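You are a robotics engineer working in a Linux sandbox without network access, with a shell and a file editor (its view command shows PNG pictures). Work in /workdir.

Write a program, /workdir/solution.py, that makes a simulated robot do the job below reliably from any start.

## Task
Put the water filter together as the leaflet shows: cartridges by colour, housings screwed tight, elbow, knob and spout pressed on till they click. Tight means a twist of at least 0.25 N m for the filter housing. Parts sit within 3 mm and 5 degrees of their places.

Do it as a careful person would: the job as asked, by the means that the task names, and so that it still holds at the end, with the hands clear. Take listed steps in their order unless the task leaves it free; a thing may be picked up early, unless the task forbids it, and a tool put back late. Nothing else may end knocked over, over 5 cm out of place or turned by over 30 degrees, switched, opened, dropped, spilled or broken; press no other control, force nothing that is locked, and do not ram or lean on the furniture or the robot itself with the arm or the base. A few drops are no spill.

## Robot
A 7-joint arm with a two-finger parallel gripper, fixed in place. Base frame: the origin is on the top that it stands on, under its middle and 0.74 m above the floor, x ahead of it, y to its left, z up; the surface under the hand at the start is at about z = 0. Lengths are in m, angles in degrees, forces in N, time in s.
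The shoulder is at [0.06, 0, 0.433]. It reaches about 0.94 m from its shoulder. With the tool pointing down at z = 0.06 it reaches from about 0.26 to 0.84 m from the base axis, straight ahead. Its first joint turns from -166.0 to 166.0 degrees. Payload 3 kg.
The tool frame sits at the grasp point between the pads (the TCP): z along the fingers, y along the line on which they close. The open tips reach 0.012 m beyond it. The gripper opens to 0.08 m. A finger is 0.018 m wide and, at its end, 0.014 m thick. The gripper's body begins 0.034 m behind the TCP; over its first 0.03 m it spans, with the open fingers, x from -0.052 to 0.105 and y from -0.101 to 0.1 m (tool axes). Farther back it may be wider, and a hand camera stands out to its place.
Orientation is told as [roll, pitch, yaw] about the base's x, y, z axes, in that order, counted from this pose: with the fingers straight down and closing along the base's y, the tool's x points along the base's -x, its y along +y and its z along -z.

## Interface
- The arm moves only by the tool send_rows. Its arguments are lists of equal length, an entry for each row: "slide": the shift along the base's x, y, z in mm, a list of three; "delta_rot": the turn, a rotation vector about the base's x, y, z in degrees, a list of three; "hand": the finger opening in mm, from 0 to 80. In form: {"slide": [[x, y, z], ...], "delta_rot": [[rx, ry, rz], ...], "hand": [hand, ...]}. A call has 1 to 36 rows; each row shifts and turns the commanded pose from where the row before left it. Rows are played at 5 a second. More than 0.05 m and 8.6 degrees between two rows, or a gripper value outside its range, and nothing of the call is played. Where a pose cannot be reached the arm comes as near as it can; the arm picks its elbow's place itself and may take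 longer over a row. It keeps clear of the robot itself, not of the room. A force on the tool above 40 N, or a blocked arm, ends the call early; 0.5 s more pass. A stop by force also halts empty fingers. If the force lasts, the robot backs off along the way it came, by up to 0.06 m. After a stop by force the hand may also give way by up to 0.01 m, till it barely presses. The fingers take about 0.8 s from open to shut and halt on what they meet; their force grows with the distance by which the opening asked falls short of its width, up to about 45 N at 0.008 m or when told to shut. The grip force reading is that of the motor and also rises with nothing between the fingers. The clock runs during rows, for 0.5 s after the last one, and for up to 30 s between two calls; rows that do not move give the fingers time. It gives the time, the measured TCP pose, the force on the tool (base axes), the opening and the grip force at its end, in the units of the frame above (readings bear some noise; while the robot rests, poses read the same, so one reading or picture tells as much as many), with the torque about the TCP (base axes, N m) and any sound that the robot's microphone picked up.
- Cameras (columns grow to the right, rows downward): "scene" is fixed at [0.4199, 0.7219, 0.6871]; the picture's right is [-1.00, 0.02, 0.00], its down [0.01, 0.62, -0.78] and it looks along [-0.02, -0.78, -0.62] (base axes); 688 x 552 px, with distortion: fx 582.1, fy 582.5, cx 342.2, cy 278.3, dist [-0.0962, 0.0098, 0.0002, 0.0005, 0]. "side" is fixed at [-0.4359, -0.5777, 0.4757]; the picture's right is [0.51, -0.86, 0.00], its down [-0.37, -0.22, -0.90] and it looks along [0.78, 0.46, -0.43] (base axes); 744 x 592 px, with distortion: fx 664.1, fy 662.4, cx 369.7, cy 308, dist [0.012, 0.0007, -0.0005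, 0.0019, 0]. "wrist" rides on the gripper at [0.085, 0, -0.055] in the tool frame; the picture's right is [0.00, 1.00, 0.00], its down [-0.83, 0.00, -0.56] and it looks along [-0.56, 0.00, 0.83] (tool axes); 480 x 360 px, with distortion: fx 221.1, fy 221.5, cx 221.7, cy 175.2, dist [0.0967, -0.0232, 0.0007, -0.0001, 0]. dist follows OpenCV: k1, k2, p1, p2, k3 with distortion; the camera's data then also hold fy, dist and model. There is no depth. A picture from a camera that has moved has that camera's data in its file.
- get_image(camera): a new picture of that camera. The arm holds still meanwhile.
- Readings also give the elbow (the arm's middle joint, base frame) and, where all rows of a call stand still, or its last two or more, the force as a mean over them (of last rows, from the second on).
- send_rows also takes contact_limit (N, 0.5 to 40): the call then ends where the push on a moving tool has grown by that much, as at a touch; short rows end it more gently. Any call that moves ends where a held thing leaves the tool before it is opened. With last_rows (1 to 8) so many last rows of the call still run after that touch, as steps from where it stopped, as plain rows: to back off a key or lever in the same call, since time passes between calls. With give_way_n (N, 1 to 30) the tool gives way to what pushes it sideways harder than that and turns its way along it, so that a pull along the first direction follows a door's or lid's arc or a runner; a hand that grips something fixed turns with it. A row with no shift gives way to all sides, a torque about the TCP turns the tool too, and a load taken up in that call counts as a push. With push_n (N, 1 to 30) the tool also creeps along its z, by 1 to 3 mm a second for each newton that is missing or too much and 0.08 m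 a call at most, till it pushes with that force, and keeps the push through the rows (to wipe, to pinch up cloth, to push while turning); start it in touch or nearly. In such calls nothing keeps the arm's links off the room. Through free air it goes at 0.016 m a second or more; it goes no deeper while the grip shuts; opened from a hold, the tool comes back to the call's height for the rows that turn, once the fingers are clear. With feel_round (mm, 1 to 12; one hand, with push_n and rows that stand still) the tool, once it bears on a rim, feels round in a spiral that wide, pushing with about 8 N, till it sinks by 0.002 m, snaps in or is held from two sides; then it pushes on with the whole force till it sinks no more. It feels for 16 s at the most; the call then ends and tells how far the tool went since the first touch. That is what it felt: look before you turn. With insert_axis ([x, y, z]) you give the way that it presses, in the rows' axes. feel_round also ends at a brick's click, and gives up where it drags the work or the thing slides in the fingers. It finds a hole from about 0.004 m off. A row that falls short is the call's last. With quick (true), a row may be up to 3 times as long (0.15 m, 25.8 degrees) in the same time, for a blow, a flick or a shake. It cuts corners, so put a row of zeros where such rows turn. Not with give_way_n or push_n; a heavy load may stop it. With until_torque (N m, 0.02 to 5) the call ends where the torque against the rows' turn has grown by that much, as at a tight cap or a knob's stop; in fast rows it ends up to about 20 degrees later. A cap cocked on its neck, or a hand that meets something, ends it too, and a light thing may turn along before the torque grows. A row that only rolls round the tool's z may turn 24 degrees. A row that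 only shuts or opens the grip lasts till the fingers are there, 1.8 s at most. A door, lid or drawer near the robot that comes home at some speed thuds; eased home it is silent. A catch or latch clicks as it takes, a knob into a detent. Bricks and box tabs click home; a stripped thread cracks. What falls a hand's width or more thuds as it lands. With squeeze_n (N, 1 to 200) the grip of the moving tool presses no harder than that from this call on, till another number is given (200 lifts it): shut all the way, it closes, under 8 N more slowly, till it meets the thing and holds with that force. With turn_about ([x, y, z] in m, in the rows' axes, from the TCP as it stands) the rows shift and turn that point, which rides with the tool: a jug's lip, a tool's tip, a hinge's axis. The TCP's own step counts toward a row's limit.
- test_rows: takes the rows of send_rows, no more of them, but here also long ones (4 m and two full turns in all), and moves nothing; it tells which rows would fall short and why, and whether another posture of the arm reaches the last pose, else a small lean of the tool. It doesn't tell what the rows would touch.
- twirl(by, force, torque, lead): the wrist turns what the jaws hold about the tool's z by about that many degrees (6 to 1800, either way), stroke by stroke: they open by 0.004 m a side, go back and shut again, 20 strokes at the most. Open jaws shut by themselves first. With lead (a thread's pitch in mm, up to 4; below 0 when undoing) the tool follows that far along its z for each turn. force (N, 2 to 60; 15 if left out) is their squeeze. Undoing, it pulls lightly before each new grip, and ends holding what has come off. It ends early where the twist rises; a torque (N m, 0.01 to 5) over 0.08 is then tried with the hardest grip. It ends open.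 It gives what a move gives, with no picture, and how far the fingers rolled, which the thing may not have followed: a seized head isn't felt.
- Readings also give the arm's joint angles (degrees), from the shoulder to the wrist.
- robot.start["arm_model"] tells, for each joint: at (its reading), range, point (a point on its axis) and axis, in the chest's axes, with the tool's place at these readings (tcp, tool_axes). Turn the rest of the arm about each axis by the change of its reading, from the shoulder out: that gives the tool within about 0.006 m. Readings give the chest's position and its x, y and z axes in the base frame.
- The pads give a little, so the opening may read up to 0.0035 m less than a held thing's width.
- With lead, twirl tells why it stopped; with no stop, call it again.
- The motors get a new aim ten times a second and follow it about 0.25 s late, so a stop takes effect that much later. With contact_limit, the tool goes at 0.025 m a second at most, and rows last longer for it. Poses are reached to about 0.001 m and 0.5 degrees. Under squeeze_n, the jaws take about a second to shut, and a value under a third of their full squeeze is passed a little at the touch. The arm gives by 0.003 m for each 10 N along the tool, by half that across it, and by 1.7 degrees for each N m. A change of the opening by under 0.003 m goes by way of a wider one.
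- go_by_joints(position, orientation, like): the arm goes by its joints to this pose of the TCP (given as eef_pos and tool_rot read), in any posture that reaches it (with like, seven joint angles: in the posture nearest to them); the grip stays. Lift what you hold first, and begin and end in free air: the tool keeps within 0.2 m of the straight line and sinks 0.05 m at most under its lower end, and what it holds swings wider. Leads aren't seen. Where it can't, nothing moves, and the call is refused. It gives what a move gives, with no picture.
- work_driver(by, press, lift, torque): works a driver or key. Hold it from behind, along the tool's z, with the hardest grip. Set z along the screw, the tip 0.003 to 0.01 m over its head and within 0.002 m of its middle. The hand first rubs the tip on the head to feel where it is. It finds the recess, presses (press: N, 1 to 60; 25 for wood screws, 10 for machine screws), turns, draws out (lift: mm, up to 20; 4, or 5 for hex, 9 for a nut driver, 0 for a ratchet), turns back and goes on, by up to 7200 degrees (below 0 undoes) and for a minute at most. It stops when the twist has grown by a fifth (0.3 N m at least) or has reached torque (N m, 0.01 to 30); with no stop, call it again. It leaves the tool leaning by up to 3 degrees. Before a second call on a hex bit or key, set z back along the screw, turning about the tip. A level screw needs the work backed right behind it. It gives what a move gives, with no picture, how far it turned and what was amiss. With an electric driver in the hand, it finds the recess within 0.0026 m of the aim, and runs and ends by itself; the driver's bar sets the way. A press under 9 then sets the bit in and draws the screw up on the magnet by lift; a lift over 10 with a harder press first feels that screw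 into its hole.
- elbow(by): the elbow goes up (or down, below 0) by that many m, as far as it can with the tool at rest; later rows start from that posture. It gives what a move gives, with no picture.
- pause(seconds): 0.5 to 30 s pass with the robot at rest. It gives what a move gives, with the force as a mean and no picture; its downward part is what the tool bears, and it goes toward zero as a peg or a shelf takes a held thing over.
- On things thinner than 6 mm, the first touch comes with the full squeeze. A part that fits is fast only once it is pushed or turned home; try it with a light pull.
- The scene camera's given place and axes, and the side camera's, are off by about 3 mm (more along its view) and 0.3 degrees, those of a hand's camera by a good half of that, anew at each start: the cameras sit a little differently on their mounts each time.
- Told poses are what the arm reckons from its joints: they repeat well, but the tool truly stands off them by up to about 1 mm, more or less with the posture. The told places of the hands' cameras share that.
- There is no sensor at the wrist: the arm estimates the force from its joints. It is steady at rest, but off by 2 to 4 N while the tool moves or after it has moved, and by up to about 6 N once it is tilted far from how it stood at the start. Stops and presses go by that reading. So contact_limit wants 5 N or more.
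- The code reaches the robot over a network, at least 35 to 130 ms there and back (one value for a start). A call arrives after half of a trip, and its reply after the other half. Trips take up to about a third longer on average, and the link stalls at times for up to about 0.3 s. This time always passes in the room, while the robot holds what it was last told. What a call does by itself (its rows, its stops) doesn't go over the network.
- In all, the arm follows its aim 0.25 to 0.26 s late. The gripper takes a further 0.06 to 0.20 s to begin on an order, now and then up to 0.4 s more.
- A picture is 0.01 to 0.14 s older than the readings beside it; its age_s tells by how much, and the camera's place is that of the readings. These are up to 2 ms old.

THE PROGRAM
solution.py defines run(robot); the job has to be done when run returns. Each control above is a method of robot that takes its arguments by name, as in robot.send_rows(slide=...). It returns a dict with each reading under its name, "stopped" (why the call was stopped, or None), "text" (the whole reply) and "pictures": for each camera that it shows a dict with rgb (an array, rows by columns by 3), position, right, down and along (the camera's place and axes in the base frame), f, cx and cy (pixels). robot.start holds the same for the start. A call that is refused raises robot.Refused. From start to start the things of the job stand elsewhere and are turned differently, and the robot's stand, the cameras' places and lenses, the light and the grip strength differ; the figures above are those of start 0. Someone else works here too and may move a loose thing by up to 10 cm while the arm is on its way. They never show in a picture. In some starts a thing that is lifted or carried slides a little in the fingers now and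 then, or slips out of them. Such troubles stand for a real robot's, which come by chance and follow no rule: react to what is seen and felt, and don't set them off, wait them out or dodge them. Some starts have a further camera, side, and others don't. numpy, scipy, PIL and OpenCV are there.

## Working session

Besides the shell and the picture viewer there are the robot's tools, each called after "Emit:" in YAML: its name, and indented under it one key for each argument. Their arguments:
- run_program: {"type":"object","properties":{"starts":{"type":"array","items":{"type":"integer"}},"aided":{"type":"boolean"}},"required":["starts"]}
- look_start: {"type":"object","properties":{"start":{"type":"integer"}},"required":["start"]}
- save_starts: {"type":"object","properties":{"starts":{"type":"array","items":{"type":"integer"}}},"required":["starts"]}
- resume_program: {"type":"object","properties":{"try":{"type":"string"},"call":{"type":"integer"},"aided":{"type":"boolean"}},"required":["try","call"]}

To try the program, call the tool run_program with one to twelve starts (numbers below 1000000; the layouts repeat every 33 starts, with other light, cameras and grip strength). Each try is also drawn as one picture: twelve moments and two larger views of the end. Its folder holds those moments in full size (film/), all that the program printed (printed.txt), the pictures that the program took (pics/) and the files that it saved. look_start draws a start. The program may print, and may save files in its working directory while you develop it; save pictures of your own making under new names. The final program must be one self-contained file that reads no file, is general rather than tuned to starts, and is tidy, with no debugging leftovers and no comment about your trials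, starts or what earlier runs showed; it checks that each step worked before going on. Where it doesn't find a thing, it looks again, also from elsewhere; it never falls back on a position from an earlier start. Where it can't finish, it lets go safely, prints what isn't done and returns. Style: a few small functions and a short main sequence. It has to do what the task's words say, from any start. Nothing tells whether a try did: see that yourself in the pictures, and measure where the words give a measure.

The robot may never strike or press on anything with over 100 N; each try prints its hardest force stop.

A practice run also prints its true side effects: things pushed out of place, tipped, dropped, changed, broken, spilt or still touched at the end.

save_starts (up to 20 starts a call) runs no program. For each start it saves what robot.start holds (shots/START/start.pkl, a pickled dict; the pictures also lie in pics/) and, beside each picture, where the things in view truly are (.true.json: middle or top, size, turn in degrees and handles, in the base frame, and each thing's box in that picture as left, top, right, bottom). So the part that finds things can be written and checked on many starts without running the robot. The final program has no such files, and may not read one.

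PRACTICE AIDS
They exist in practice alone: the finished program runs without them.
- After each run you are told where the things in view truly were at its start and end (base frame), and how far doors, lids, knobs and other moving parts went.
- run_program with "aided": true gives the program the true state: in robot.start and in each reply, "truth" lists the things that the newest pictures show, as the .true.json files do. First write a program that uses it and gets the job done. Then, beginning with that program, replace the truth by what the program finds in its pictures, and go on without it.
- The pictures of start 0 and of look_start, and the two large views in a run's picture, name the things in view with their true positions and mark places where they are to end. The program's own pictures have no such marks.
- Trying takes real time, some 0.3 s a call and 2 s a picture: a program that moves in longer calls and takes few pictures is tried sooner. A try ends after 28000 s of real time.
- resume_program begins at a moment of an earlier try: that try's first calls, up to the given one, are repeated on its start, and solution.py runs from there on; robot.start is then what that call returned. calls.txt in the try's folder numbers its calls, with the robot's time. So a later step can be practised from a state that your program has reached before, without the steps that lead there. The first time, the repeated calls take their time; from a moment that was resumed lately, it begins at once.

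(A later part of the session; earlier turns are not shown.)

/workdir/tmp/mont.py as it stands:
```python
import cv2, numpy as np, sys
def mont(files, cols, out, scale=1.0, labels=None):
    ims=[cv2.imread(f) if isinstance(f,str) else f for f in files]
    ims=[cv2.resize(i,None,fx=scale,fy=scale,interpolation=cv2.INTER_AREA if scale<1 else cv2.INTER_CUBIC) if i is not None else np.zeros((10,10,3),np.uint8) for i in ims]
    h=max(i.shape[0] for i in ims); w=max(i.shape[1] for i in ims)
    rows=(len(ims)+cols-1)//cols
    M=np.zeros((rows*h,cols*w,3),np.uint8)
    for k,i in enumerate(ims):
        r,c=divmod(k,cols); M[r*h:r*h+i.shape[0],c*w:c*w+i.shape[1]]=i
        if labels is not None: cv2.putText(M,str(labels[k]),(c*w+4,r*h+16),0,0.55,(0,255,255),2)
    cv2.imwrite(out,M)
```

View /workdir/tmp/a.png

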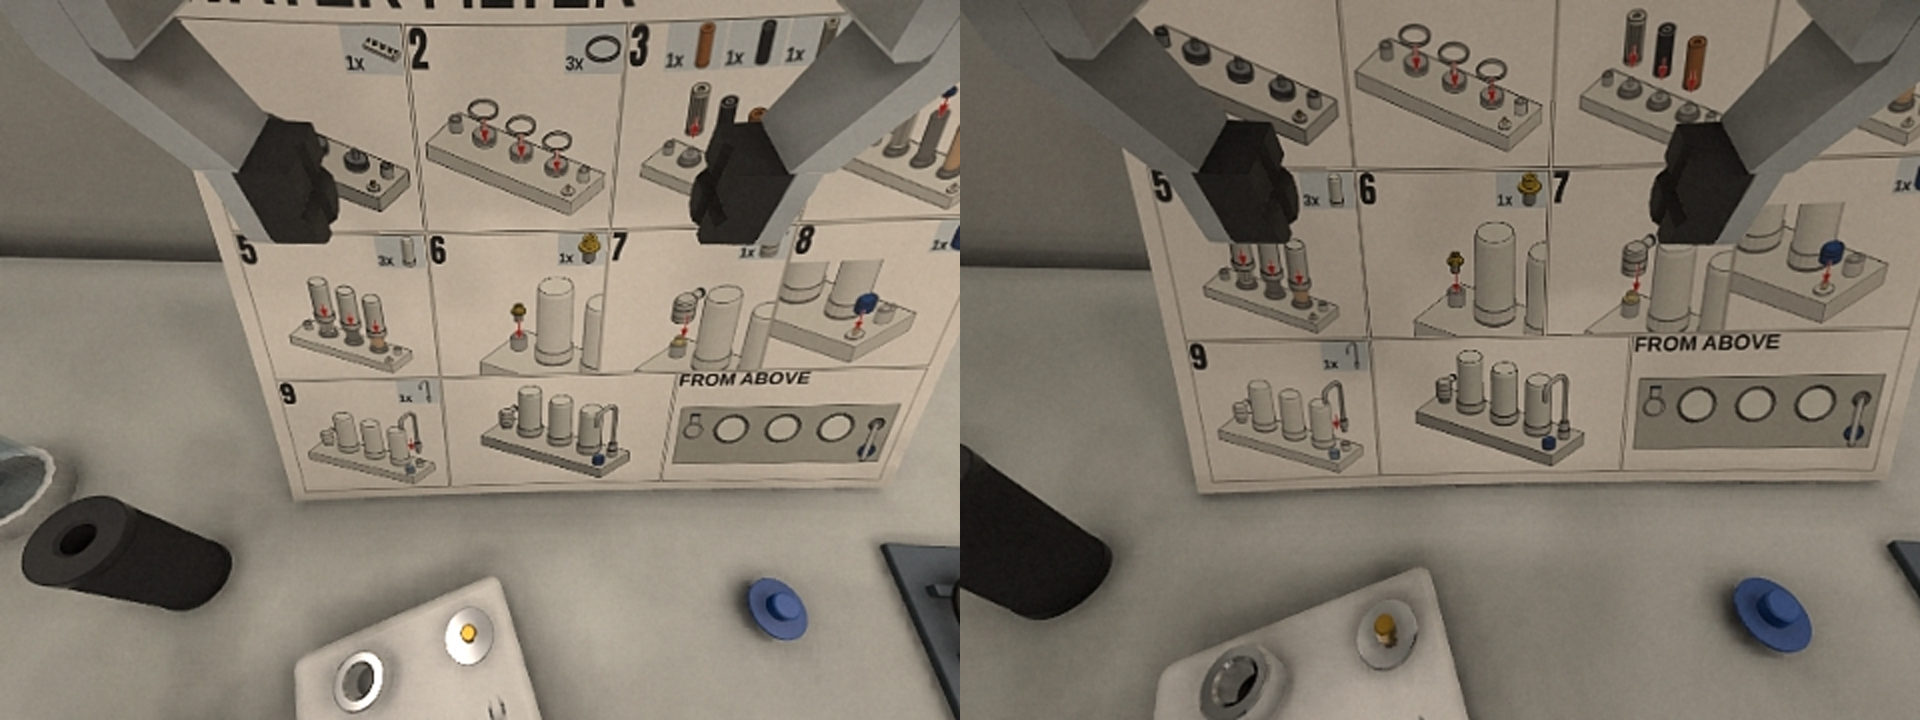

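View /workdir/tmp/b.png

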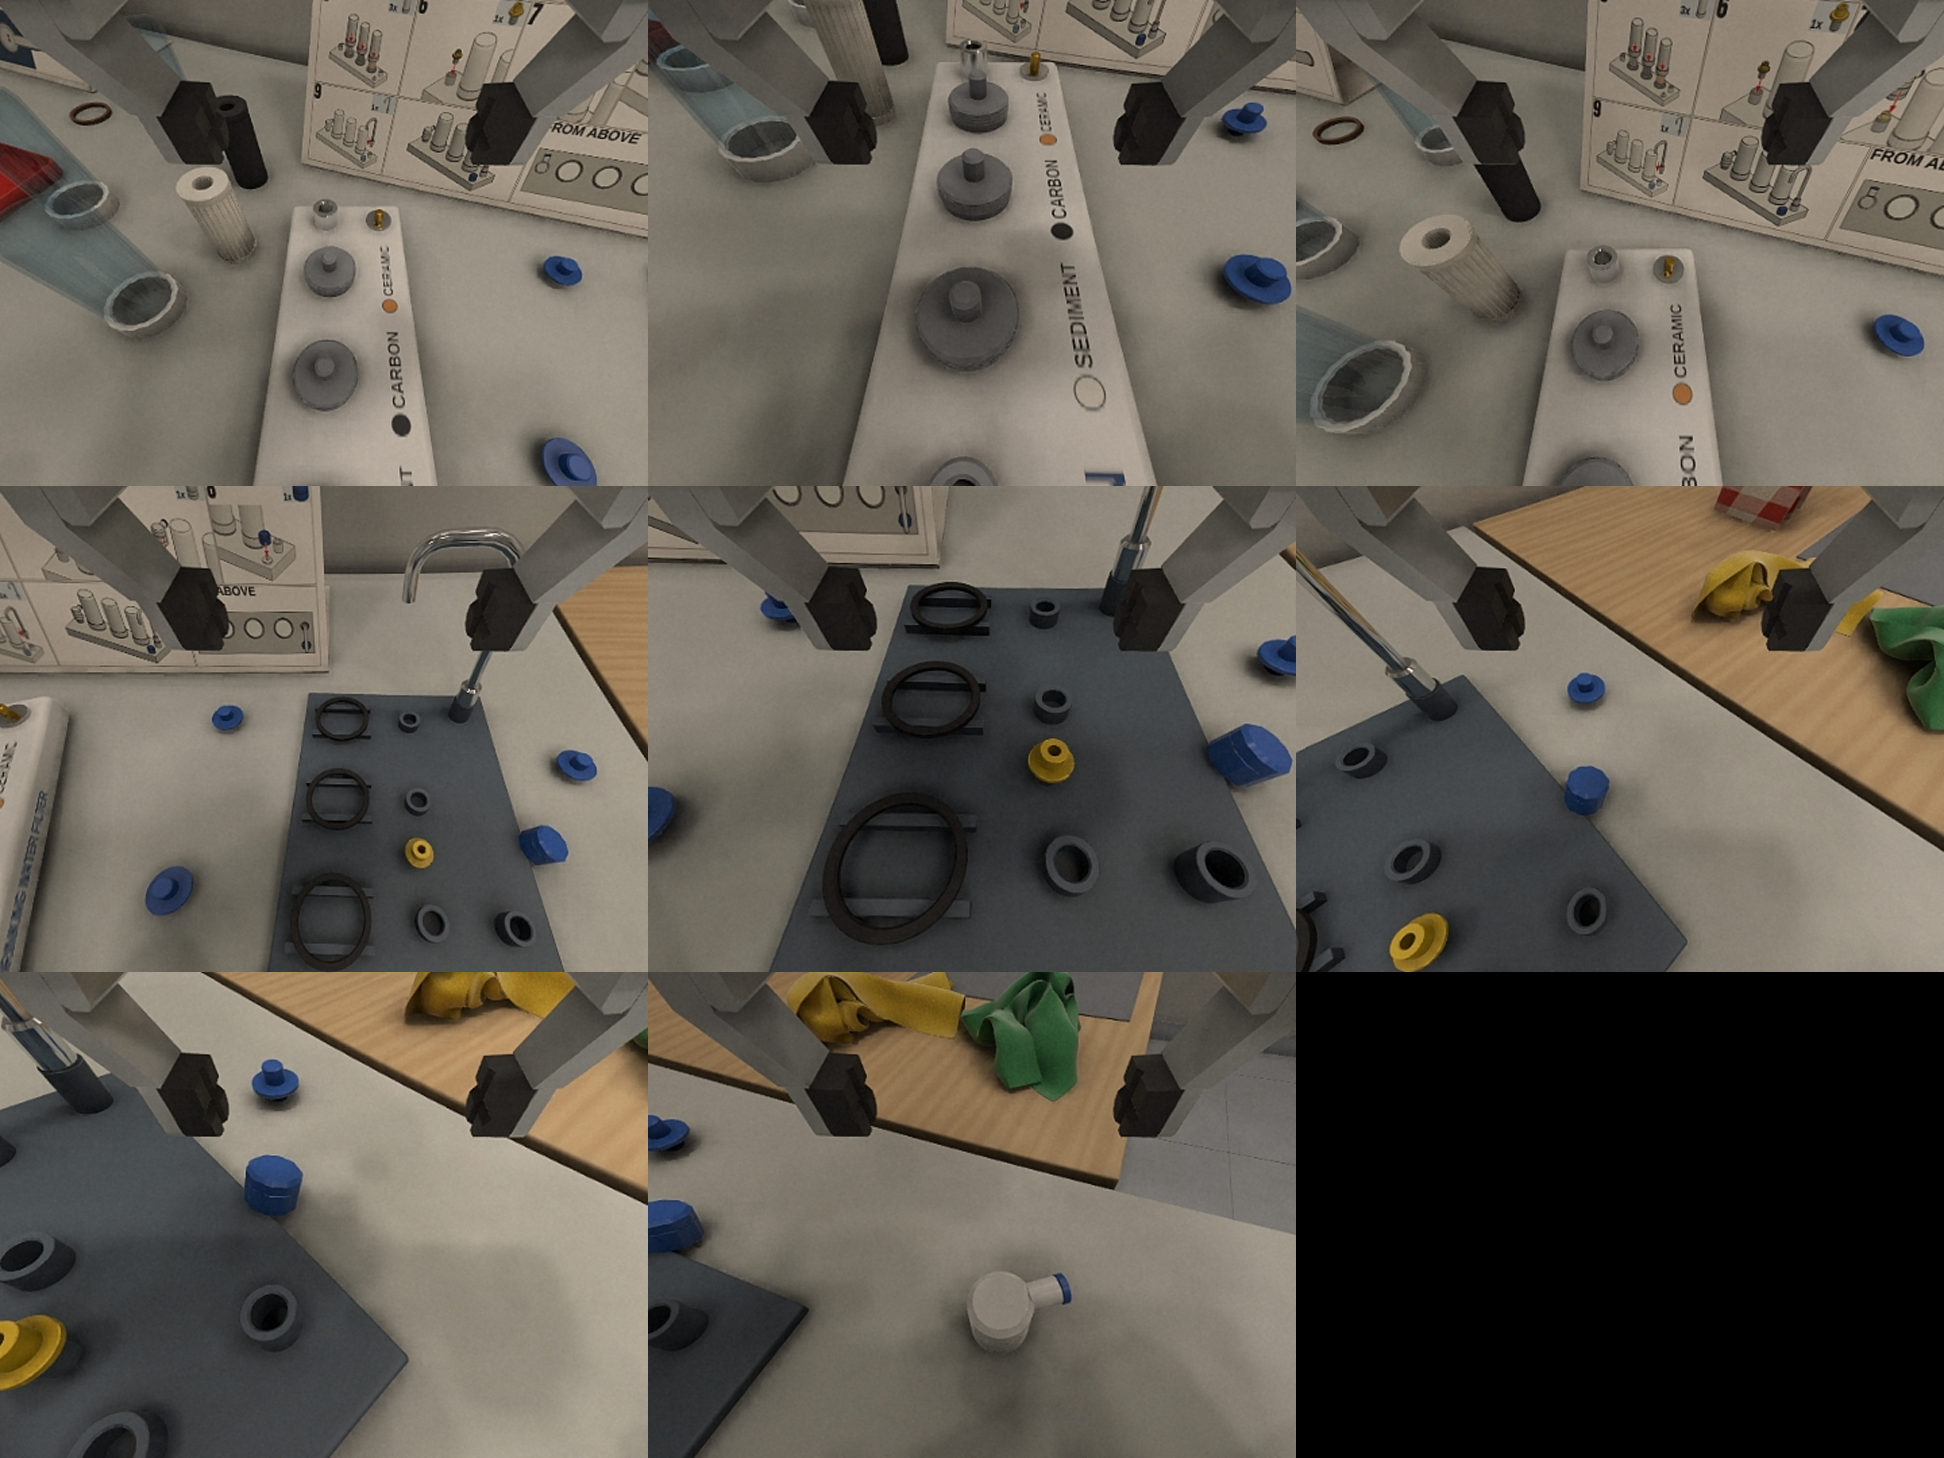

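```bash
cd /workdir; python3 - <<'E'
import json,pickle,numpy as np,sys
sys.path.insert(0,'tmp')
from mont import *
S=set()
for i in range(33):
    s=pickle.load(open(f'shots/{i}/start.pkl','rb'))
    w=s['pictures']['wrist']
    S.add((w['f'],w['cx'],w['cy'],tuple(w['dist']),tuple(s['arm_model']['point'][0])))
    th=json.load(open(f'shots/{i}/pics/000_scene.true.json'))['things']
    r=[(round(float(np.hypot(t['centre'][0]-.06,t['centre'][1])),3),t['name'].split()[-1],t['centre'][:2]) for t in th]
    r.sort()
    print(i,r[:2],r[-1], s['joint angles'][0:7:2])
print(S)
mont([f'shots/{i}/pics/000_{c}.png' for c in ('scene','side') for i in (25,29,18)],3,'tmp/a.png',0.85)
E
```

```text
0 [(0.21, 'seal', [0.141, -0.194]), (0.219, 'stopper', [0.242, -0.122])] (0.7, 'housing', [0.758, 0.056]) [13.2, -34.1, -12.7, -11.1]
1 [(0.223, 'seal', [0.037, -0.222]), (0.242, 'screen', [0.27, -0.12])] (0.651, 'housing', [0.711, 0.015]) [-96.4, -0.7, -0.2, -97.0]
2 [(0.206, 'seal', [0.122, -0.196]), (0.28, 'base', [0.336, -0.047])] (0.665, 'housing', [0.721, 0.074]) [3.4, 2.1, 0.6, 4.9]
3 [(0.115, 'seal', [0.175, -0.002]), (0.173, 'screen', [-0.007, -0.159])] (0.643, 'housing', [0.416, 0.536]) [3.3, 2.5, 0.5, 5.4]
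4 [(0.18, 'seal', [0.173, 0.14]), (0.196, 'screen', [0.229, -0.099])] (0.819, 'housing', [0.426, 0.733]) [57.4, 3.3, 0.6, 60.5]
5 [(0.151, 'seal', [0.175, 0.098]), (0.162, 'elbow', [0.213, -0.054])] (0.725, 'housing', [0.254, 0.699]) [48.2, 1.0, 0.0, 49.1]
6 [(0.174, 'elbow', [0.211, -0.086]), (0.223, 'seal', [0.206, 0.168])] (0.818, 'housing', [0.416, 0.736]) [17.4, 1.2, 0.5, 18.2]
7 [(0.173, 'seal', [0.225, -0.052]), (0.26, 'seal', [0.315, -0.052])] (0.705, 'housing', [0.504, 0.547]) [-9.3, -1.1, -0.4, -10.1]
8 [(0.194, 'seal', [0.225, -0.102]), (0.275, 'seal', [0.315, -0.102])] (0.643, 'housing', [0.522, 0.447]) [39.7, 2.0, 0.6, 41.2]
9 [(0.145, 'seal', [0.174, -0.089]), (0.221, 'seal', [0.264, -0.085])] (0.605, 'housing', [0.407, 0.495]) [-29.6, -0.1, 0.0, -29.7]
10 [(0.178, 'seal', [0.146, -0.156]), (0.236, 'seal', [0.236, -0.157])] (0.643, 'housing', [0.465, 0.5]) [7.7, -8.0, -1.3, 0.9]
11 [(0.126, 'seal', [0.175, -0.052]), (0.211, 'seal', [0.265, -0.052])] (0.627, 'housing', [0.361, 0.55]) [4.4, -4.7, -1.0, 0.5]
12 [(0.184, 'elbow', [0.204, -0.115]), (0.226, 'seal', [0.275, 0.071])] (0.695, 'housing', [0.07, 0.695]) [27.9, 1.8, 0.6, 29.3]
13 [(0.186, 'seal', [0.225, -0.085]), (0.188, 'elbow', [-0.01, -0.175])] (0.727, 'housing', [0.765, 0.179]) [27.6, 0.7, 0.0, 28.3]
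14 [(0.158, 'seal', [0.2, 0.074]), (0.211, 'stopper', [0.271, 0.005])] (0.74, 'housing', [0.421, 0.646]) [25.0, -48.7, -13.5, -12.7]
15 [(0.165, 'seal', [0.154, -0.136]), (0.254, 'seal', [0.219, -0.198])] (0.709, 'housing', [0.766, -0.063]) [-42.9, -0.7, -0.1, -43.4]
16 [(0.176, 'seal', [0.23, -0.046]), (0.18, 'elbow', [0.108, -0.173])] (0.618, 'housing', [0.339, 0.551]) [58.8, 1.7, 0.0, 60.5]
17 [(0.173, 'seal', [0.225, -0.052]), (0.26, 'seal', [0.315, -0.052])] (0.643, 'housing', [0.502, 0.467]) [0.1, 0.8, 0.3, 0.7]
18 [(0.154, 'screen', [0.018, -0.148]), (0.183, 'seal', [0.193, -0.125])] (0.686, 'housing', [0.741, 0.079]) [27.0, -50.5, -18.6, -10.0]
19 [(0.205, 'seal', [0.089, -0.203]), (0.27, 'cartridge', [0.315, 0.089])] (0.618, 'stopper', [0.391, -0.522]) [6.6, -16.6, -5.7, -5.1]
20 [(0.179, 'seal', [0.157, -0.15]), (0.221, 'base', [0.232, 0.139])] (0.62, 'housing', [0.5, 0.437]) [-47.4, -0.4, -0.1, -47.8]
21 [(0.154, 'seal', [0.175, -0.102]), (0.196, 'stopper', [0.054, -0.196])] (0.561, 'housing', [0.335, 0.489]) [5.4, 2.0, 1.0, 6.6]
22 [(0.224, 'seal', [0.225, -0.152]), (0.267, 'base', [0.306, 0.103])] (0.596, 'housing', [0.426, 0.471]) [21.6, 2.6, 0.5, 23.7]
23 [(0.16, 'seal', [0.081, -0.159]), (0.232, 'base', [0.291, -0.024])] (0.707, 'housing', [0.753, 0.141]) [-72.1, 0.1, 0.1, -71.9]
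24 [(0.172, 'seal', [0.225, 0.048]), (0.199, 'stopper', [0.17, -0.166])] (0.762, 'housing', [0.494, 0.626]) [15.1, 2.1, 0.3, 16.9]
25 [(0.128, 'elbow', [0.182, -0.039]), (0.209, 'screen', [0.256, -0.073])] (0.817, 'housing', [0.331, 0.771]) [55.6, 1.7, 0.5, 56.9]
26 [(0.193, 'elbow', [0.244, -0.057]), (0.222, 'seal', [0.225, 0.148])] (0.85, 'housing', [0.44, 0.76]) [76.5, 0.9, 0.1, 77.3]
27 [(0.196, 'seal', [0.052, -0.196]), (0.214, 'base', [0.265, -0.063])] (0.485, 'stopper', [0.221, -0.457]) [-62.1, -1.5, -0.1, -63.6]
28 [(0.163, 'elbow', [0.198, -0.086]), (0.222, 'seal', [0.225, 0.148])] (0.803, 'housing', [0.36, 0.745]) [43.4, 1.9, 0.7, 44.7]
29 [(0.119, 'elbow', [0.178, -0.016]), (0.184, 'seal', [0.182, 0.138])] (0.81, 'housing', [0.319, 0.767]) [78.8, 1.9, 1.1, 79.8]
30 [(0.227, 'elbow', [-0.072, -0.185]), (0.233, 'seal', [0.087, -0.231])] (0.619, 'screen', [0.291, -0.574]) [-61.7, -2.1, 0.1, -63.9]
31 [(0.172, 'seal', [0.225, 0.048]), (0.217, 'elbow', [0.251, -0.104])] (0.804, 'housing', [0.551, 0.637]) [50.9, 1.8, 0.8, 51.9]
32 [(0.147, 'seal', [0.171, -0.096]), (0.222, 'seal', [0.261, -0.095])] (0.642, 'housing', [0.449, 0.511]) [-43.0, 0.0, 0.0, -43.1]
{(221.1, 221.7, 175.2, (np.float64(0.0967), np.float64(-0.0232), np.float64(0.0007), np.float64(-0.0001), np.float64(0.0)), (0.06, 0.0, 0.0))}
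```

View /workdir/tmp/a.png

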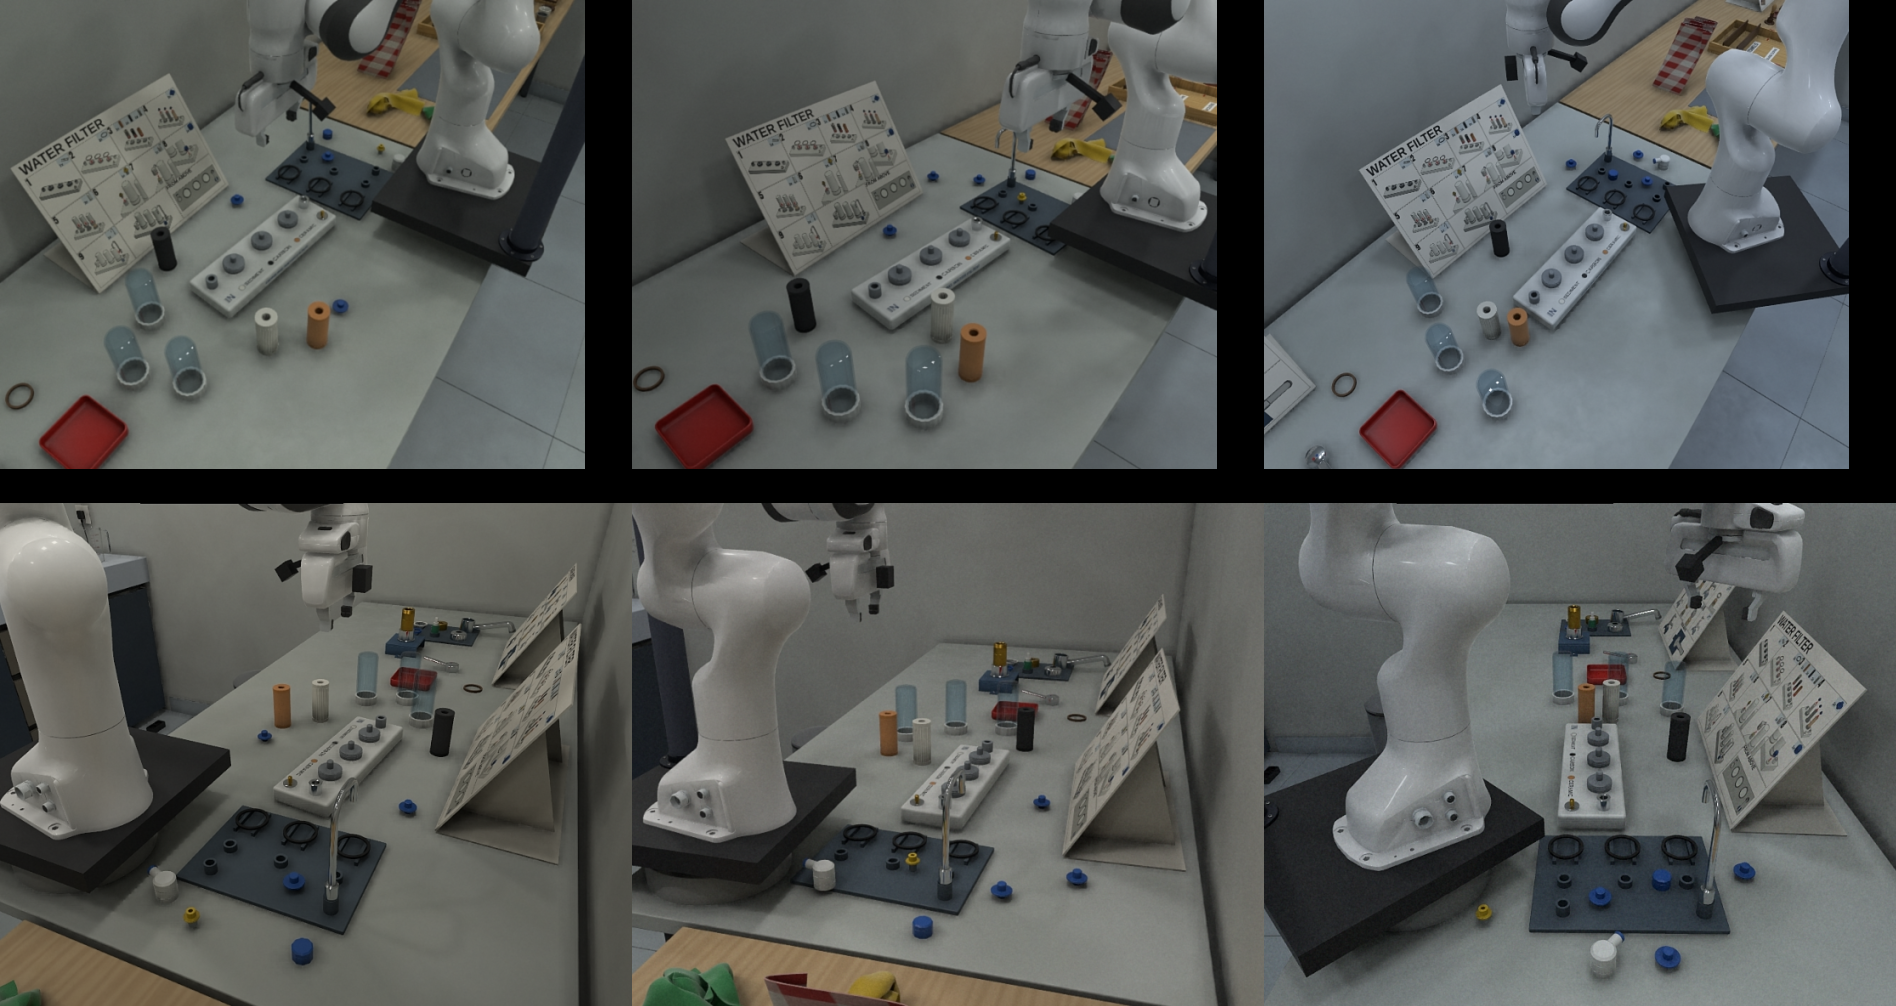

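```bash
mkdir -p /workdir/dev; cd /workdir; cat > dev/lib.py <<'E'
import numpy as np, cv2, json, glob, pickle
from scipy.spatial.transform import Rotation as Rot
R0=np.diag([-1.,1,-1])
def rot(r): return Rot.from_euler('xyz',r,degrees=True).as_matrix()@R0
def rpy(R): return Rot.from_matrix(R@R0).as_euler('xyz',degrees=True)
def Rz(a): return Rot.from_euler('z',a,degrees=True).as_matrix()
class Cam:
    def __init__(s,d,rgb=None):
        s.p=np.array(d['position'],float); R=np.array([d['right'],d['down'],d['along']],float)
        u,_,v=np.linalg.svd(R); s.R=u@v
        s.K=np.array([[d['f'],0,d['cx']],[0,d.get('fy',d['f']),d['cy']],[0,0,1]]); s.D=np.array(d.get('dist',[0]*5),float)
        s.rgb=d['rgb'] if rgb is None else rgb
    def proj(s,P):
        q=(np.asarray(P,float)-s.p)@s.R.T
        z=np.maximum(q[...,2],1e-3); x=q[...,0]/z; y=q[...,1]/z
        k1,k2,p1,p2,k3=s.D; r2=np.minimum(x*x+y*y,3.0); g=1+r2*(k1+r2*(k2+r2*k3))
        return np.stack([s.K[0,0]*(x*g+2*p1*x*y+p2*(r2+2*x*x))+s.K[0,2], s.K[1,1]*(y*g+p1*(r2+2*y*y)+2*p2*x*y)+s.K[1,2]],-1)
    def ray(s,uv):
        uv=np.asarray(uv,float); q=cv2.undistortPointsIter(uv.reshape(-1,1,2),s.K,s.D,None,None,(3,30,1e-9)).reshape(-1,2)
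        d=np.c_[q,np.ones(len(q))]@s.R
        return (d/np.linalg.norm(d,axis=1,keepdims=True)).reshape(uv.shape[:-1]+(3,))
    def hit(s,uv,z):
        d=s.ray(uv); return s.p+d*((z-s.p[2])/d[...,2])[...,None]
    def warp(s,o,u,v,nu,nv):
        a,b=np.meshgrid(np.arange(nu),np.arange(nv))
        uv=s.proj(np.asarray(o)+a[...,None]*np.asarray(u)+b[...,None]*np.asarray(v)).astype(np.float32)
        return cv2.remap(s.rgb,uv[...,0],uv[...,1],cv2.INTER_CUBIC)
def load(png):
    return Cam(json.load(open(png[:-4]+'.json')),cv2.imread(png)[...,::-1].copy())
def save(f,rgb): cv2.imwrite(f,rgb[...,::-1])
def tri(cams,uvs):
    A=np.zeros((3,3));b=np.zeros(3)
    for c,uv in zip(cams,uvs):
        d=c.ray(uv);M=np.eye(3)-np.outer(d,d);A+=M;b+=M@c.p
    return np.linalg.solve(A,b)
def tile(ims,cols):
    h=max(i.shape[0] for i in ims); w=max(i.shape[1] for i in ims); rows=(len(ims)+cols-1)//cols
    M=np.zeros((rows*h,cols*w,3),np.uint8)
    for k,i in enumerate(ims):
        r,c=divmod(k,cols); M[r*h:r*h+i.shape[0],c*w:c*w+i.shape[1]]=i
    return M
def truth(i): return json.load(open(f'/workdir/shots/{i}/pics/000_scene.true.json'))['things']
E
python3 - <<'E'
import sys; sys.path.insert(0,'/workdir/dev')
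from lib import *
ims=[]
for i,c in ((11,'scene'),(2,'scene'),(20,'scene'),(7,'scene')):
    cam=load(f'/workdir/shots/{i}/pics/000_{c}.png')
    im=cam.warp([-0.35,0.3,0.1],[0.00125,0,0],[0,-0.00125,0],480,480)
    im=cv2.convertScaleAbs(im,alpha=1.5)
    for k in range(0,480,40): im[k,::4]=(255,255,0); im[::4,k]=(255,255,0)
    cv2.circle(im,(280,240),3,(255,0,0),-1)
    ims.append(im)
# hand, seen in the tool's xz plane / yz plane
for i,c in ((25,'side'),(29,'side'),(0,'side'),(0,'scene')):
    s=pickle.load(open(f'/workdir/shots/{i}/start.pkl','rb')); p=np.array(s['eef_pos'])
    cam=load(f'/workdir/shots/{i}/pics/000_{c}.png')
    u=np.array([0,1,0]) if (i,c)==(0,'side') else np.array([-1,0,0])
    im=cam.warp(p-0.12*u+[0,0,0.22],0.0005*u,[0,0,-0.0005],480,480)
    for k in range(0,480,40): im[k,::4]=(255,255,0); im[::4,k]=(255,255,0)
    cv2.circle(im,(240,440),3,(255,0,0),-1)
    ims.append(im)
save('/workdir/tmp/a.png',tile(ims,4))
E
```

```text
(no output)
```

View /workdir/tmp/a.png

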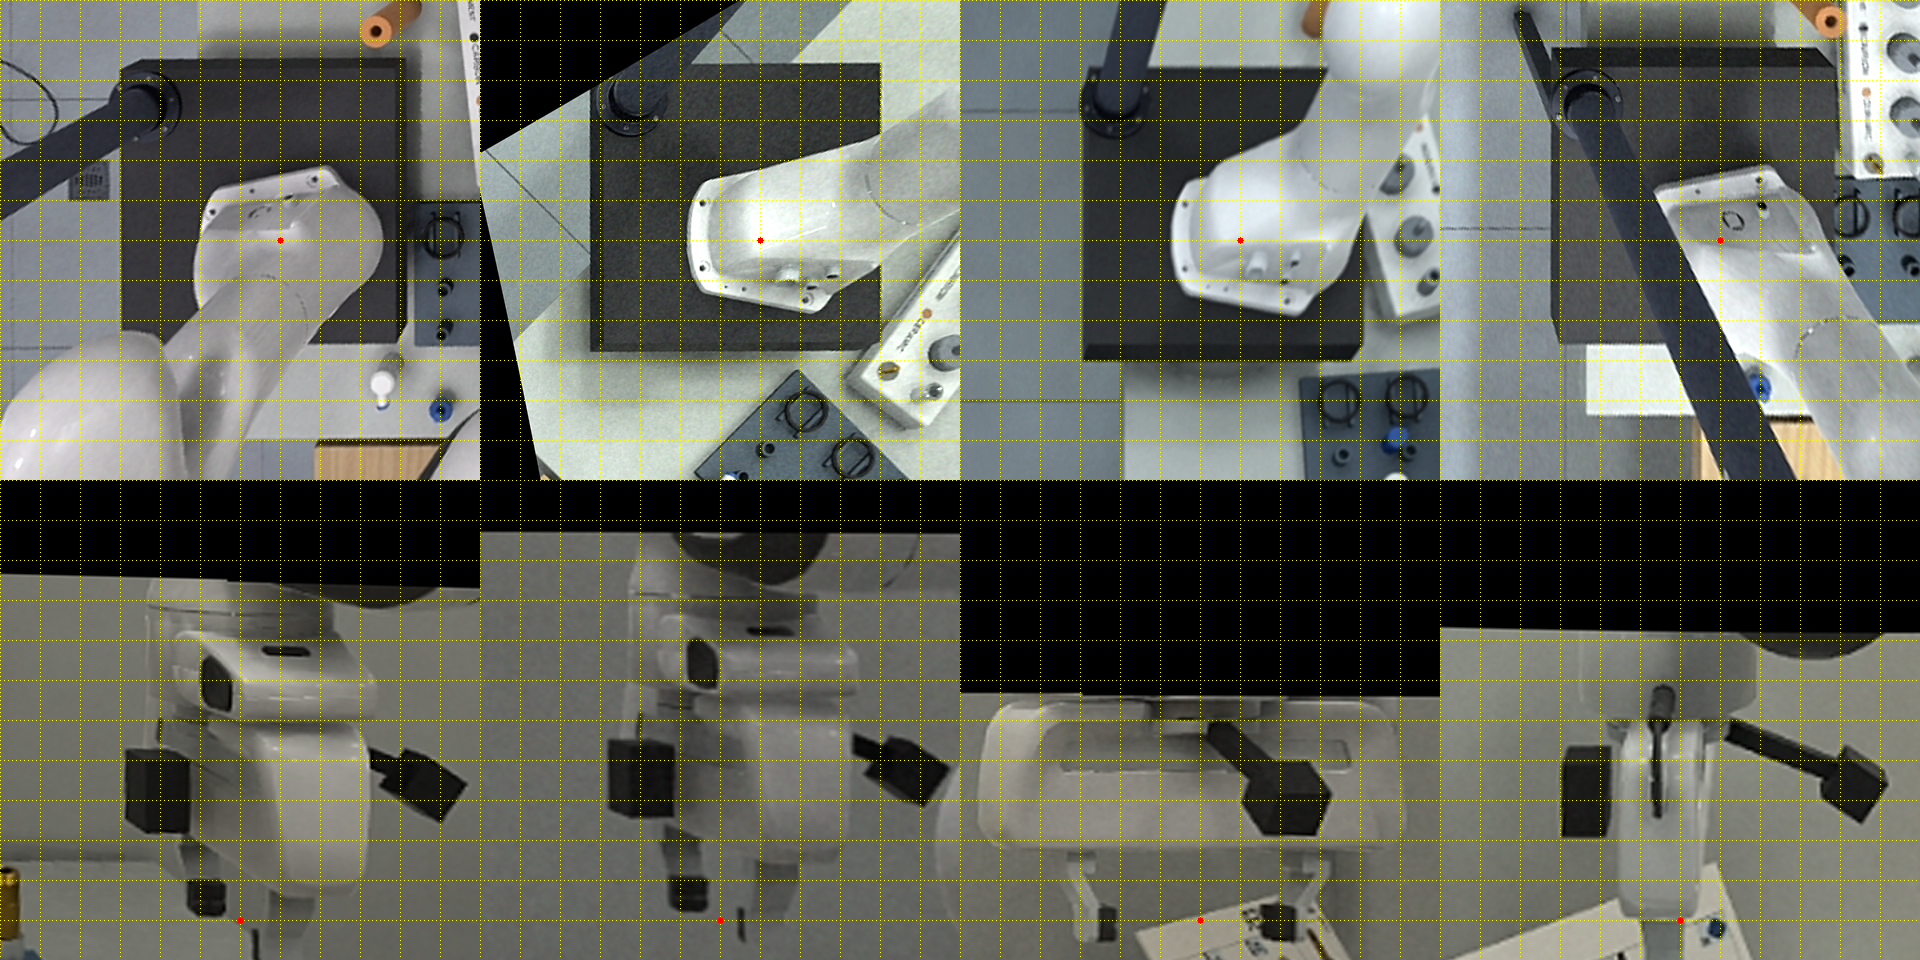

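```bash
cd /workdir; cat > dev/kin.py <<'E'
import numpy as np
from scipy.spatial.transform import Rotation as Rot
SH=np.array([0.06,0,0.433])
# joint axes and points with all joints at zero (arm straight up)
AX=np.array([[0,0,1],[0,1,0],[0,0,1],[0,1,0],[0,0,1],[0,1,0],[0,0,-1.]])
PT=np.array([[0,0,0],[0,0,0],[0,0,0],[.0825,0,.316],[0,0,.7],[0,0,.7],[.088,0,.7]])+SH
def rodr(a,t):
    K=np.array([[0,-a[2],a[1]],[a[2],0,-a[0]],[-a[1],a[0],0]]);return np.eye(3)+np.sin(t)*K+(1-np.cos(t))*K@K
def fk(q,off6=-90):
    q=np.radians(q).copy(); q[5]+=np.radians(off6)
    R=np.eye(3);t=np.zeros(3);pts=[];axs=[]
    for a,p,x in zip(AX,PT,q):
        pts.append(R@p+t);axs.append(R@a)
        Q=rodr(a,x); t=t+R@(p-Q@p); R=R@Q
    return R@(PT[6]+[0,0,-.207])+t,R@np.diag([-1.,1,-1]),np.array(pts),np.array(axs)
E
python3 - <<'E'
import sys; sys.path.insert(0,'/workdir/dev')
from lib import *; from kin import *
np.set_printoptions(precision=4,suppress=True)
for i in (0,1,14):
    s=pickle.load(open(f'/workdir/shots/{i}/start.pkl','rb'));m=s['arm_model']
    for o in (-180,-90,0,90):
        p,R,pts,axs=fk(m['at'],o)
        if np.linalg.norm(p-s['eef_pos'])<.02: print(o,p,s['eef_pos'],rpy(R),np.abs(axs-m['axis']).max())
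E
```

```text
-180 [ 0.4609 -0.1517  0.3524] [0.4608, -0.1519, 0.3526] [-0.0362  0.0292  0.0342] 0.00010847694962262108
-180 [ 0.0062 -0.4277  0.3399] [0.0063, -0.4277, 0.34] [ 0.0302 -0.0066  0.0324] 6.268587326871411e-05
-180 [ 0.4568 -0.1642  0.2985] [0.4568, -0.1639, 0.2983] [ 0.006  -0.0123  0.0863] 0.00011425224708546312
```

```bash
cd /workdir; sed -i 's/off6=-90/off6=-180/' dev/kin.py; cat >> dev/kin.py <<'E'
LO=np.array([-164,-99,-164,6,-164,-33,-209.]);HI=np.array([164,99,164,174,164,179,119.])
def ik(p,R,q0,q3=None,it=60):
    q=np.array(q0,float)
    if q3 is not None: q[2]=q3
    for _ in range(it):
        pp,RR,pts,axs=fk(q)
        e=np.r_[p-pp,0.3*Rot.from_matrix(R@RR.T).as_rotvec()]
        if np.abs(e).max()<1e-5: break
        J=np.r_[np.cross(axs,pp-pts).T,0.3*axs.T]
        if q3 is not None: J[:,2]=0
        d=np.degrees(J.T@np.linalg.solve(J@J.T+1e-4*np.eye(6),e))
        q=np.clip(q+d*min(1,20/np.abs(d).max()),LO,HI)
    return q,np.abs(e).max()
def natural(p,R):
    az=np.degrees(np.arctan2(p[1],p[0]-.06)); x=-R[:,0]; yaw=np.degrees(np.arctan2(x[1],x[0]))
    j7=(az-yaw+209)%360-209
    return ik(np.array(p),R,[az,10,0,130,0,40,min(j7,119)],0)
E
cat > dev/mot.py <<'E'
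from lib import *; from kin import *
class Arm:
    def __init__(s,robot,log='log.txt'):
        s.r=robot; s.f=open(log,'w'); s.note(robot.start); s.hand=80; s.n=0
    def log(s,*a):
        print(*a,file=s.f,flush=True)
    def note(s,r,tag=''):
        if 'eef_pos' in r:
            s.last=r; s.p=np.array(r['eef_pos']); s.R=rot(r['tool_rot']); s.q=np.array(r['joint angles']); s.F=np.array(r['contact_force'])
            extra=[l for l in r['text'].split('\n') if l.split(':')[0] not in('clock','eef_pos','tool_rot','contact_force','ft_torque','gripper_width','finger_force','joint angles','elbow','chest position','chest axes')]
            s.log(tag,'t',r['clock'],'p',r['eef_pos'],r['tool_rot'],'F',r['contact_force'],'T',r['ft_torque'],'w',r['gripper_width'],r['finger_force'],'q',[int(x) for x in s.q],extra)
        if r.get('truth'): s.truth=r['truth']
        return r
    def jump(s,p,R,like=None):
        q=natural(p,R)[0] if like is None else like
        return s.note(s.r.go_by_joints(position=[float(x) for x in p],orientation=[float(x) for x in rpy(R)],like=[float(x) for x in q]),'jump')
    def line(s,p=None,R=None,step=0.03,hand=None,rest=0,tag='line',**kw):
        p=s.p if p is None else np.array(p,float); R=s.R if R is None else R
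        if hand is not None: s.hand=hand
        d=p-s.p; w=np.degrees(Rot.from_matrix(R@s.R.T).as_rotvec())
        n=int(max(1,np.ceil(np.linalg.norm(d)/step),np.ceil(np.linalg.norm(w)/8)))
        assert n+rest<=36,n
        return s.note(s.r.send_rows(slide=[list(d*1000/n)]*n+[[0,0,0]]*rest,delta_rot=[list(w/n)]*n+[[0,0,0]]*rest,hand=[s.hand]*(n+rest),**kw),tag)
    def rows(s,slide,turn=None,hand=None,tag='rows',**kw):
        if hand is not None: s.hand=hand
        n=len(slide); turn=[[0,0,0]]*n if turn is None else turn
        return s.note(s.r.send_rows(slide=[list(map(float,x)) for x in slide],delta_rot=[list(map(float,x)) for x in turn],hand=[s.hand]*n,**kw),tag)
    def grip(s,w,**kw): return s.rows([[0,0,0]],hand=w,tag='grip',**kw)
    def pic(s,name=None,cam='wrist'):
        r=s.r.get_image(camera=cam); d=r['pictures'][cam]
        if r.get('truth'): s.truth=r['truth']
        s.n+=1
        pickle.dump(dict(d,p=s.p,Rt=s.R,truth=r.get('truth')),open(f'v_{s.n:03d}_{name or cam}.pkl','wb'))
        return Cam(d)
    def things(s,name): return [t for t in s.truth if name in t['name']]
def view(target,yaw,dist,tilt=0,off=0):
    """tool pose with the camera's axis (turned by off) through target"""
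    R=Rz(yaw)@Rot.from_euler('y',tilt,degrees=True).as_matrix()@R0
    a=np.radians(34.1+off)
    return np.array(target)-R@(np.array([.085,0,-.055])+dist*np.array([-np.sin(a),0,np.cos(a)])),R
E
cat > solution.py <<'E'
import sys; sys.path.insert(0,'/workdir/dev')
from mot import *
def run(robot):
    A=Arm(robot)
    b=A.things('filter base')[0]; c=np.array(b['centre']); B=Rz(b['yaw'])
    def look(t,yaw,dist,tilt=0,name='x',off=0):
        p,R=view(t,yaw,dist,tilt,off)
        q,e=natural(p,R)
        if e>1e-3: A.log('no',p,yaw); return
        if np.linalg.norm(p[:2]-A.p[:2])>0.12:
            A.line([*A.p[:2],max(A.p[2],.27)],step=.045); A.jump([*p[:2],.27],R)
        A.jump(p,R,q); A.pic(name)
    for x in (-0.145,-0.075,0,0.075,0.145):
        t=c+B@[x,0,0.015]
        look(t,-60,.135,0,'base'); look(t,0,.135,0,'base');look(t,60,.14,0,'base');look(t,10,.16,25,'base')
    look(c,-44,.3,15,'baseall')
    for nm,yaws,d in (('elbow',(-170,-100,-40),.11),('screen',(-20,40),.11),('stopper',(-60,0),.11)):
        t=A.things(nm)[0]['centre']
        for y in yaws: look(t,y,d,0,nm)
    t=[0.04,-0.33,0.01]
    look(t,-90,.33,20,'mat');look(t,-40,.33,20,'mat')
E
```

```text
(no output)
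```

Emit:
run_program:
  starts: [1]
  aided: true

```text
start 1: the program ran to its end; ended at 87 s after 72 calls; force stops 0; side effects: none; picture: runs/004_start1/film.png
truly, at the start (base frame, m): filter base middle [0.4, -0.191, 0.032], turned 46.0 degrees; housing seal middle [0.037, -0.222, 0.018], turned -138.0 degrees; white sediment cartridge middle [0.608, -0.033, 0.048], turned 156.0 degrees; cartridge stopper middle [0.247, -0.393, 0.012], turned -5.0 degrees; housing seal middle [0.097, -0.289, 0.018], turned -138.0 degrees; black carbon cartridge middle [0.633, 0.058, 0.048], turned -162.0 degrees; cartridge stopper middle [0.246, -0.573, 0.012], turned 1.0 degrees; housing seal middle [0.156, -0.357, 0.018], turned -138.0 degrees; orange ceramic cartridge middle [0.376, 0.097, 0.048], turned -55.0 degrees; cartridge stopper middle [0.017, -0.558, 0.012], turned -143.0 degrees; inlet screen middle [0.27, -0.12, 0.014], turned -92.0 degrees; filter housing middle [0.429, 0.255, 0.065], turned -166.0 degrees; filter housing middle [0.528, 0.112, 0.065], turned -107.0 degrees; filter housing middle [0.711, 0.015, 0.065], turned 128.0 degrees; inlet elbow middle [-0.044, -0.472, 0.018], turned 50.0 degrees; swan neck spout middle [0.099, -0.428, 0.102], turned 131.0 degrees
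truly, at the end (base frame, m): filter base middle [0.4, -0.191, 0.032], turned 46.0 degrees; housing seal middle [0.037, -0.222, 0.018], turned -138.0 degrees; white sediment cartridge middle [0.608, -0.033, 0.048], turned 156.0 degrees; cartridge stopper middle [0.247, -0.393, 0.012], turned -5.0 degrees; housing seal middle [0.097, -0.289, 0.018], turned -138.0 degrees; black carbon cartridge middle [0.633, 0.058, 0.048], turned -162.0 degrees; cartridge stopper middle [0.246, -0.573, 0.012], turned 1.0 degrees; housing seal middle [0.156, -0.357, 0.018], turned -138.0 degrees; orange ceramic cartridge middle [0.376, 0.097, 0.048], turned -55.0 degrees; cartridge stopper middle [0.017, -0.558, 0.012], turned -143.0 degrees; inlet screen middle [0.27, -0.12, 0.014], turned -92.0 degrees; filter housing middle [0.429, 0.255, 0.065], turned -166.0 degrees; filter housing middle [0.528, 0.112, 0.065], turned -107.0 degrees; filter housing middle [0.711, 0.015, 0.065], turned 128.0 degrees; inlet elbow middle [-0.044, -0.472, 0.018], turned 50.0 degrees; swan neck spout middle [0.099, -0.428, 0.102], turned 131.0 degrees
```

```bash
cd /workdir; ls runs/004_start1 | tr '\n' ' '; cat > dev/show.py <<'E'
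from lib import *
def loadv(f):
    d=pickle.load(open(f,'rb')); c=Cam(d); c.d=d; return c
def crop(c,P,half,size=300,up=True):
    """virtual upright view toward P"""
    P=np.array(P,float); a=P-c.p; a/=np.linalg.norm(a)
    u=-c.R[0]+a*(a@c.R[0]); u/=np.linalg.norm(u); v=np.cross(a,u)
    s=2*half/size
    return c.warp(P-half*u-half*v,u*s,v*s,size,size)
E
cd dev; python3 - <<'E'
from show import *
import glob
fs=sorted(glob.glob('/workdir/runs/004_start1/**/v_*.pkl',recursive=True)); print(len(fs),fs[:2])
V=[loadv(f) for f in fs]
c=np.array([.4,-.191,0]);B=Rz(46)
al=[v for v,f in zip(V,fs) if 'baseall' in f][0]
ims=[]
for z in (0.032,):
    im=al.warp(c+B@[-.2,.07,z],B@[.00025,0,0],B@[0,-.00025,0],1600,560)
    for k in range(0,1600,40): im[::4,k]=(255,255,0)
    for k in range(0,560,40): im[k,::4]=(255,255,0)
    ims.append(im)
b=[v for v,f in zip(V,fs) if '_base.' in f]
print(len(b))
row=[crop(b[k],c+B@[x,y,.04],h,400) for k,x,y,h in ((0,-.145,.015,.025),(3,-.145,.015,.025),(9,0,.015,.035),(11,0,.015,.035),(16,.145,.015,.025),(19,.145,.015,.025),(16,.145,-.03,.02),(19,.145,-.03,.02))]
save('/workdir/tmp/a.png',np.vstack([ims[0],tile(row,4)]))
E
```

```text
calls.txt film film.png log.txt pics printed.txt solution.py v_001_base.pkl v_002_base.pkl v_003_base.pkl v_004_base.pkl v_005_base.pkl v_006_base.pkl v_007_base.pkl v_008_base.pkl v_009_base.pkl v_010_base.pkl v_011_base.pkl v_012_base.pkl v_013_base.pkl v_014_base.pkl v_015_base.pkl v_016_base.pkl v_017_base.pkl v_018_base.pkl v_019_base.pkl v_020_base.pkl v_021_baseall.pkl v_022_elbow.pkl v_023_elbow.pkl v_024_elbow.pkl v_025_screen.pkl v_026_screen.pkl v_027_stopper.pkl v_028_stopper.pkl v_029_mat.pkl v_030_mat.pkl 30 ['/workdir/runs/004_start1/v_001_base.pkl', '/workdir/runs/004_start1/v_002_base.pkl']
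20
```

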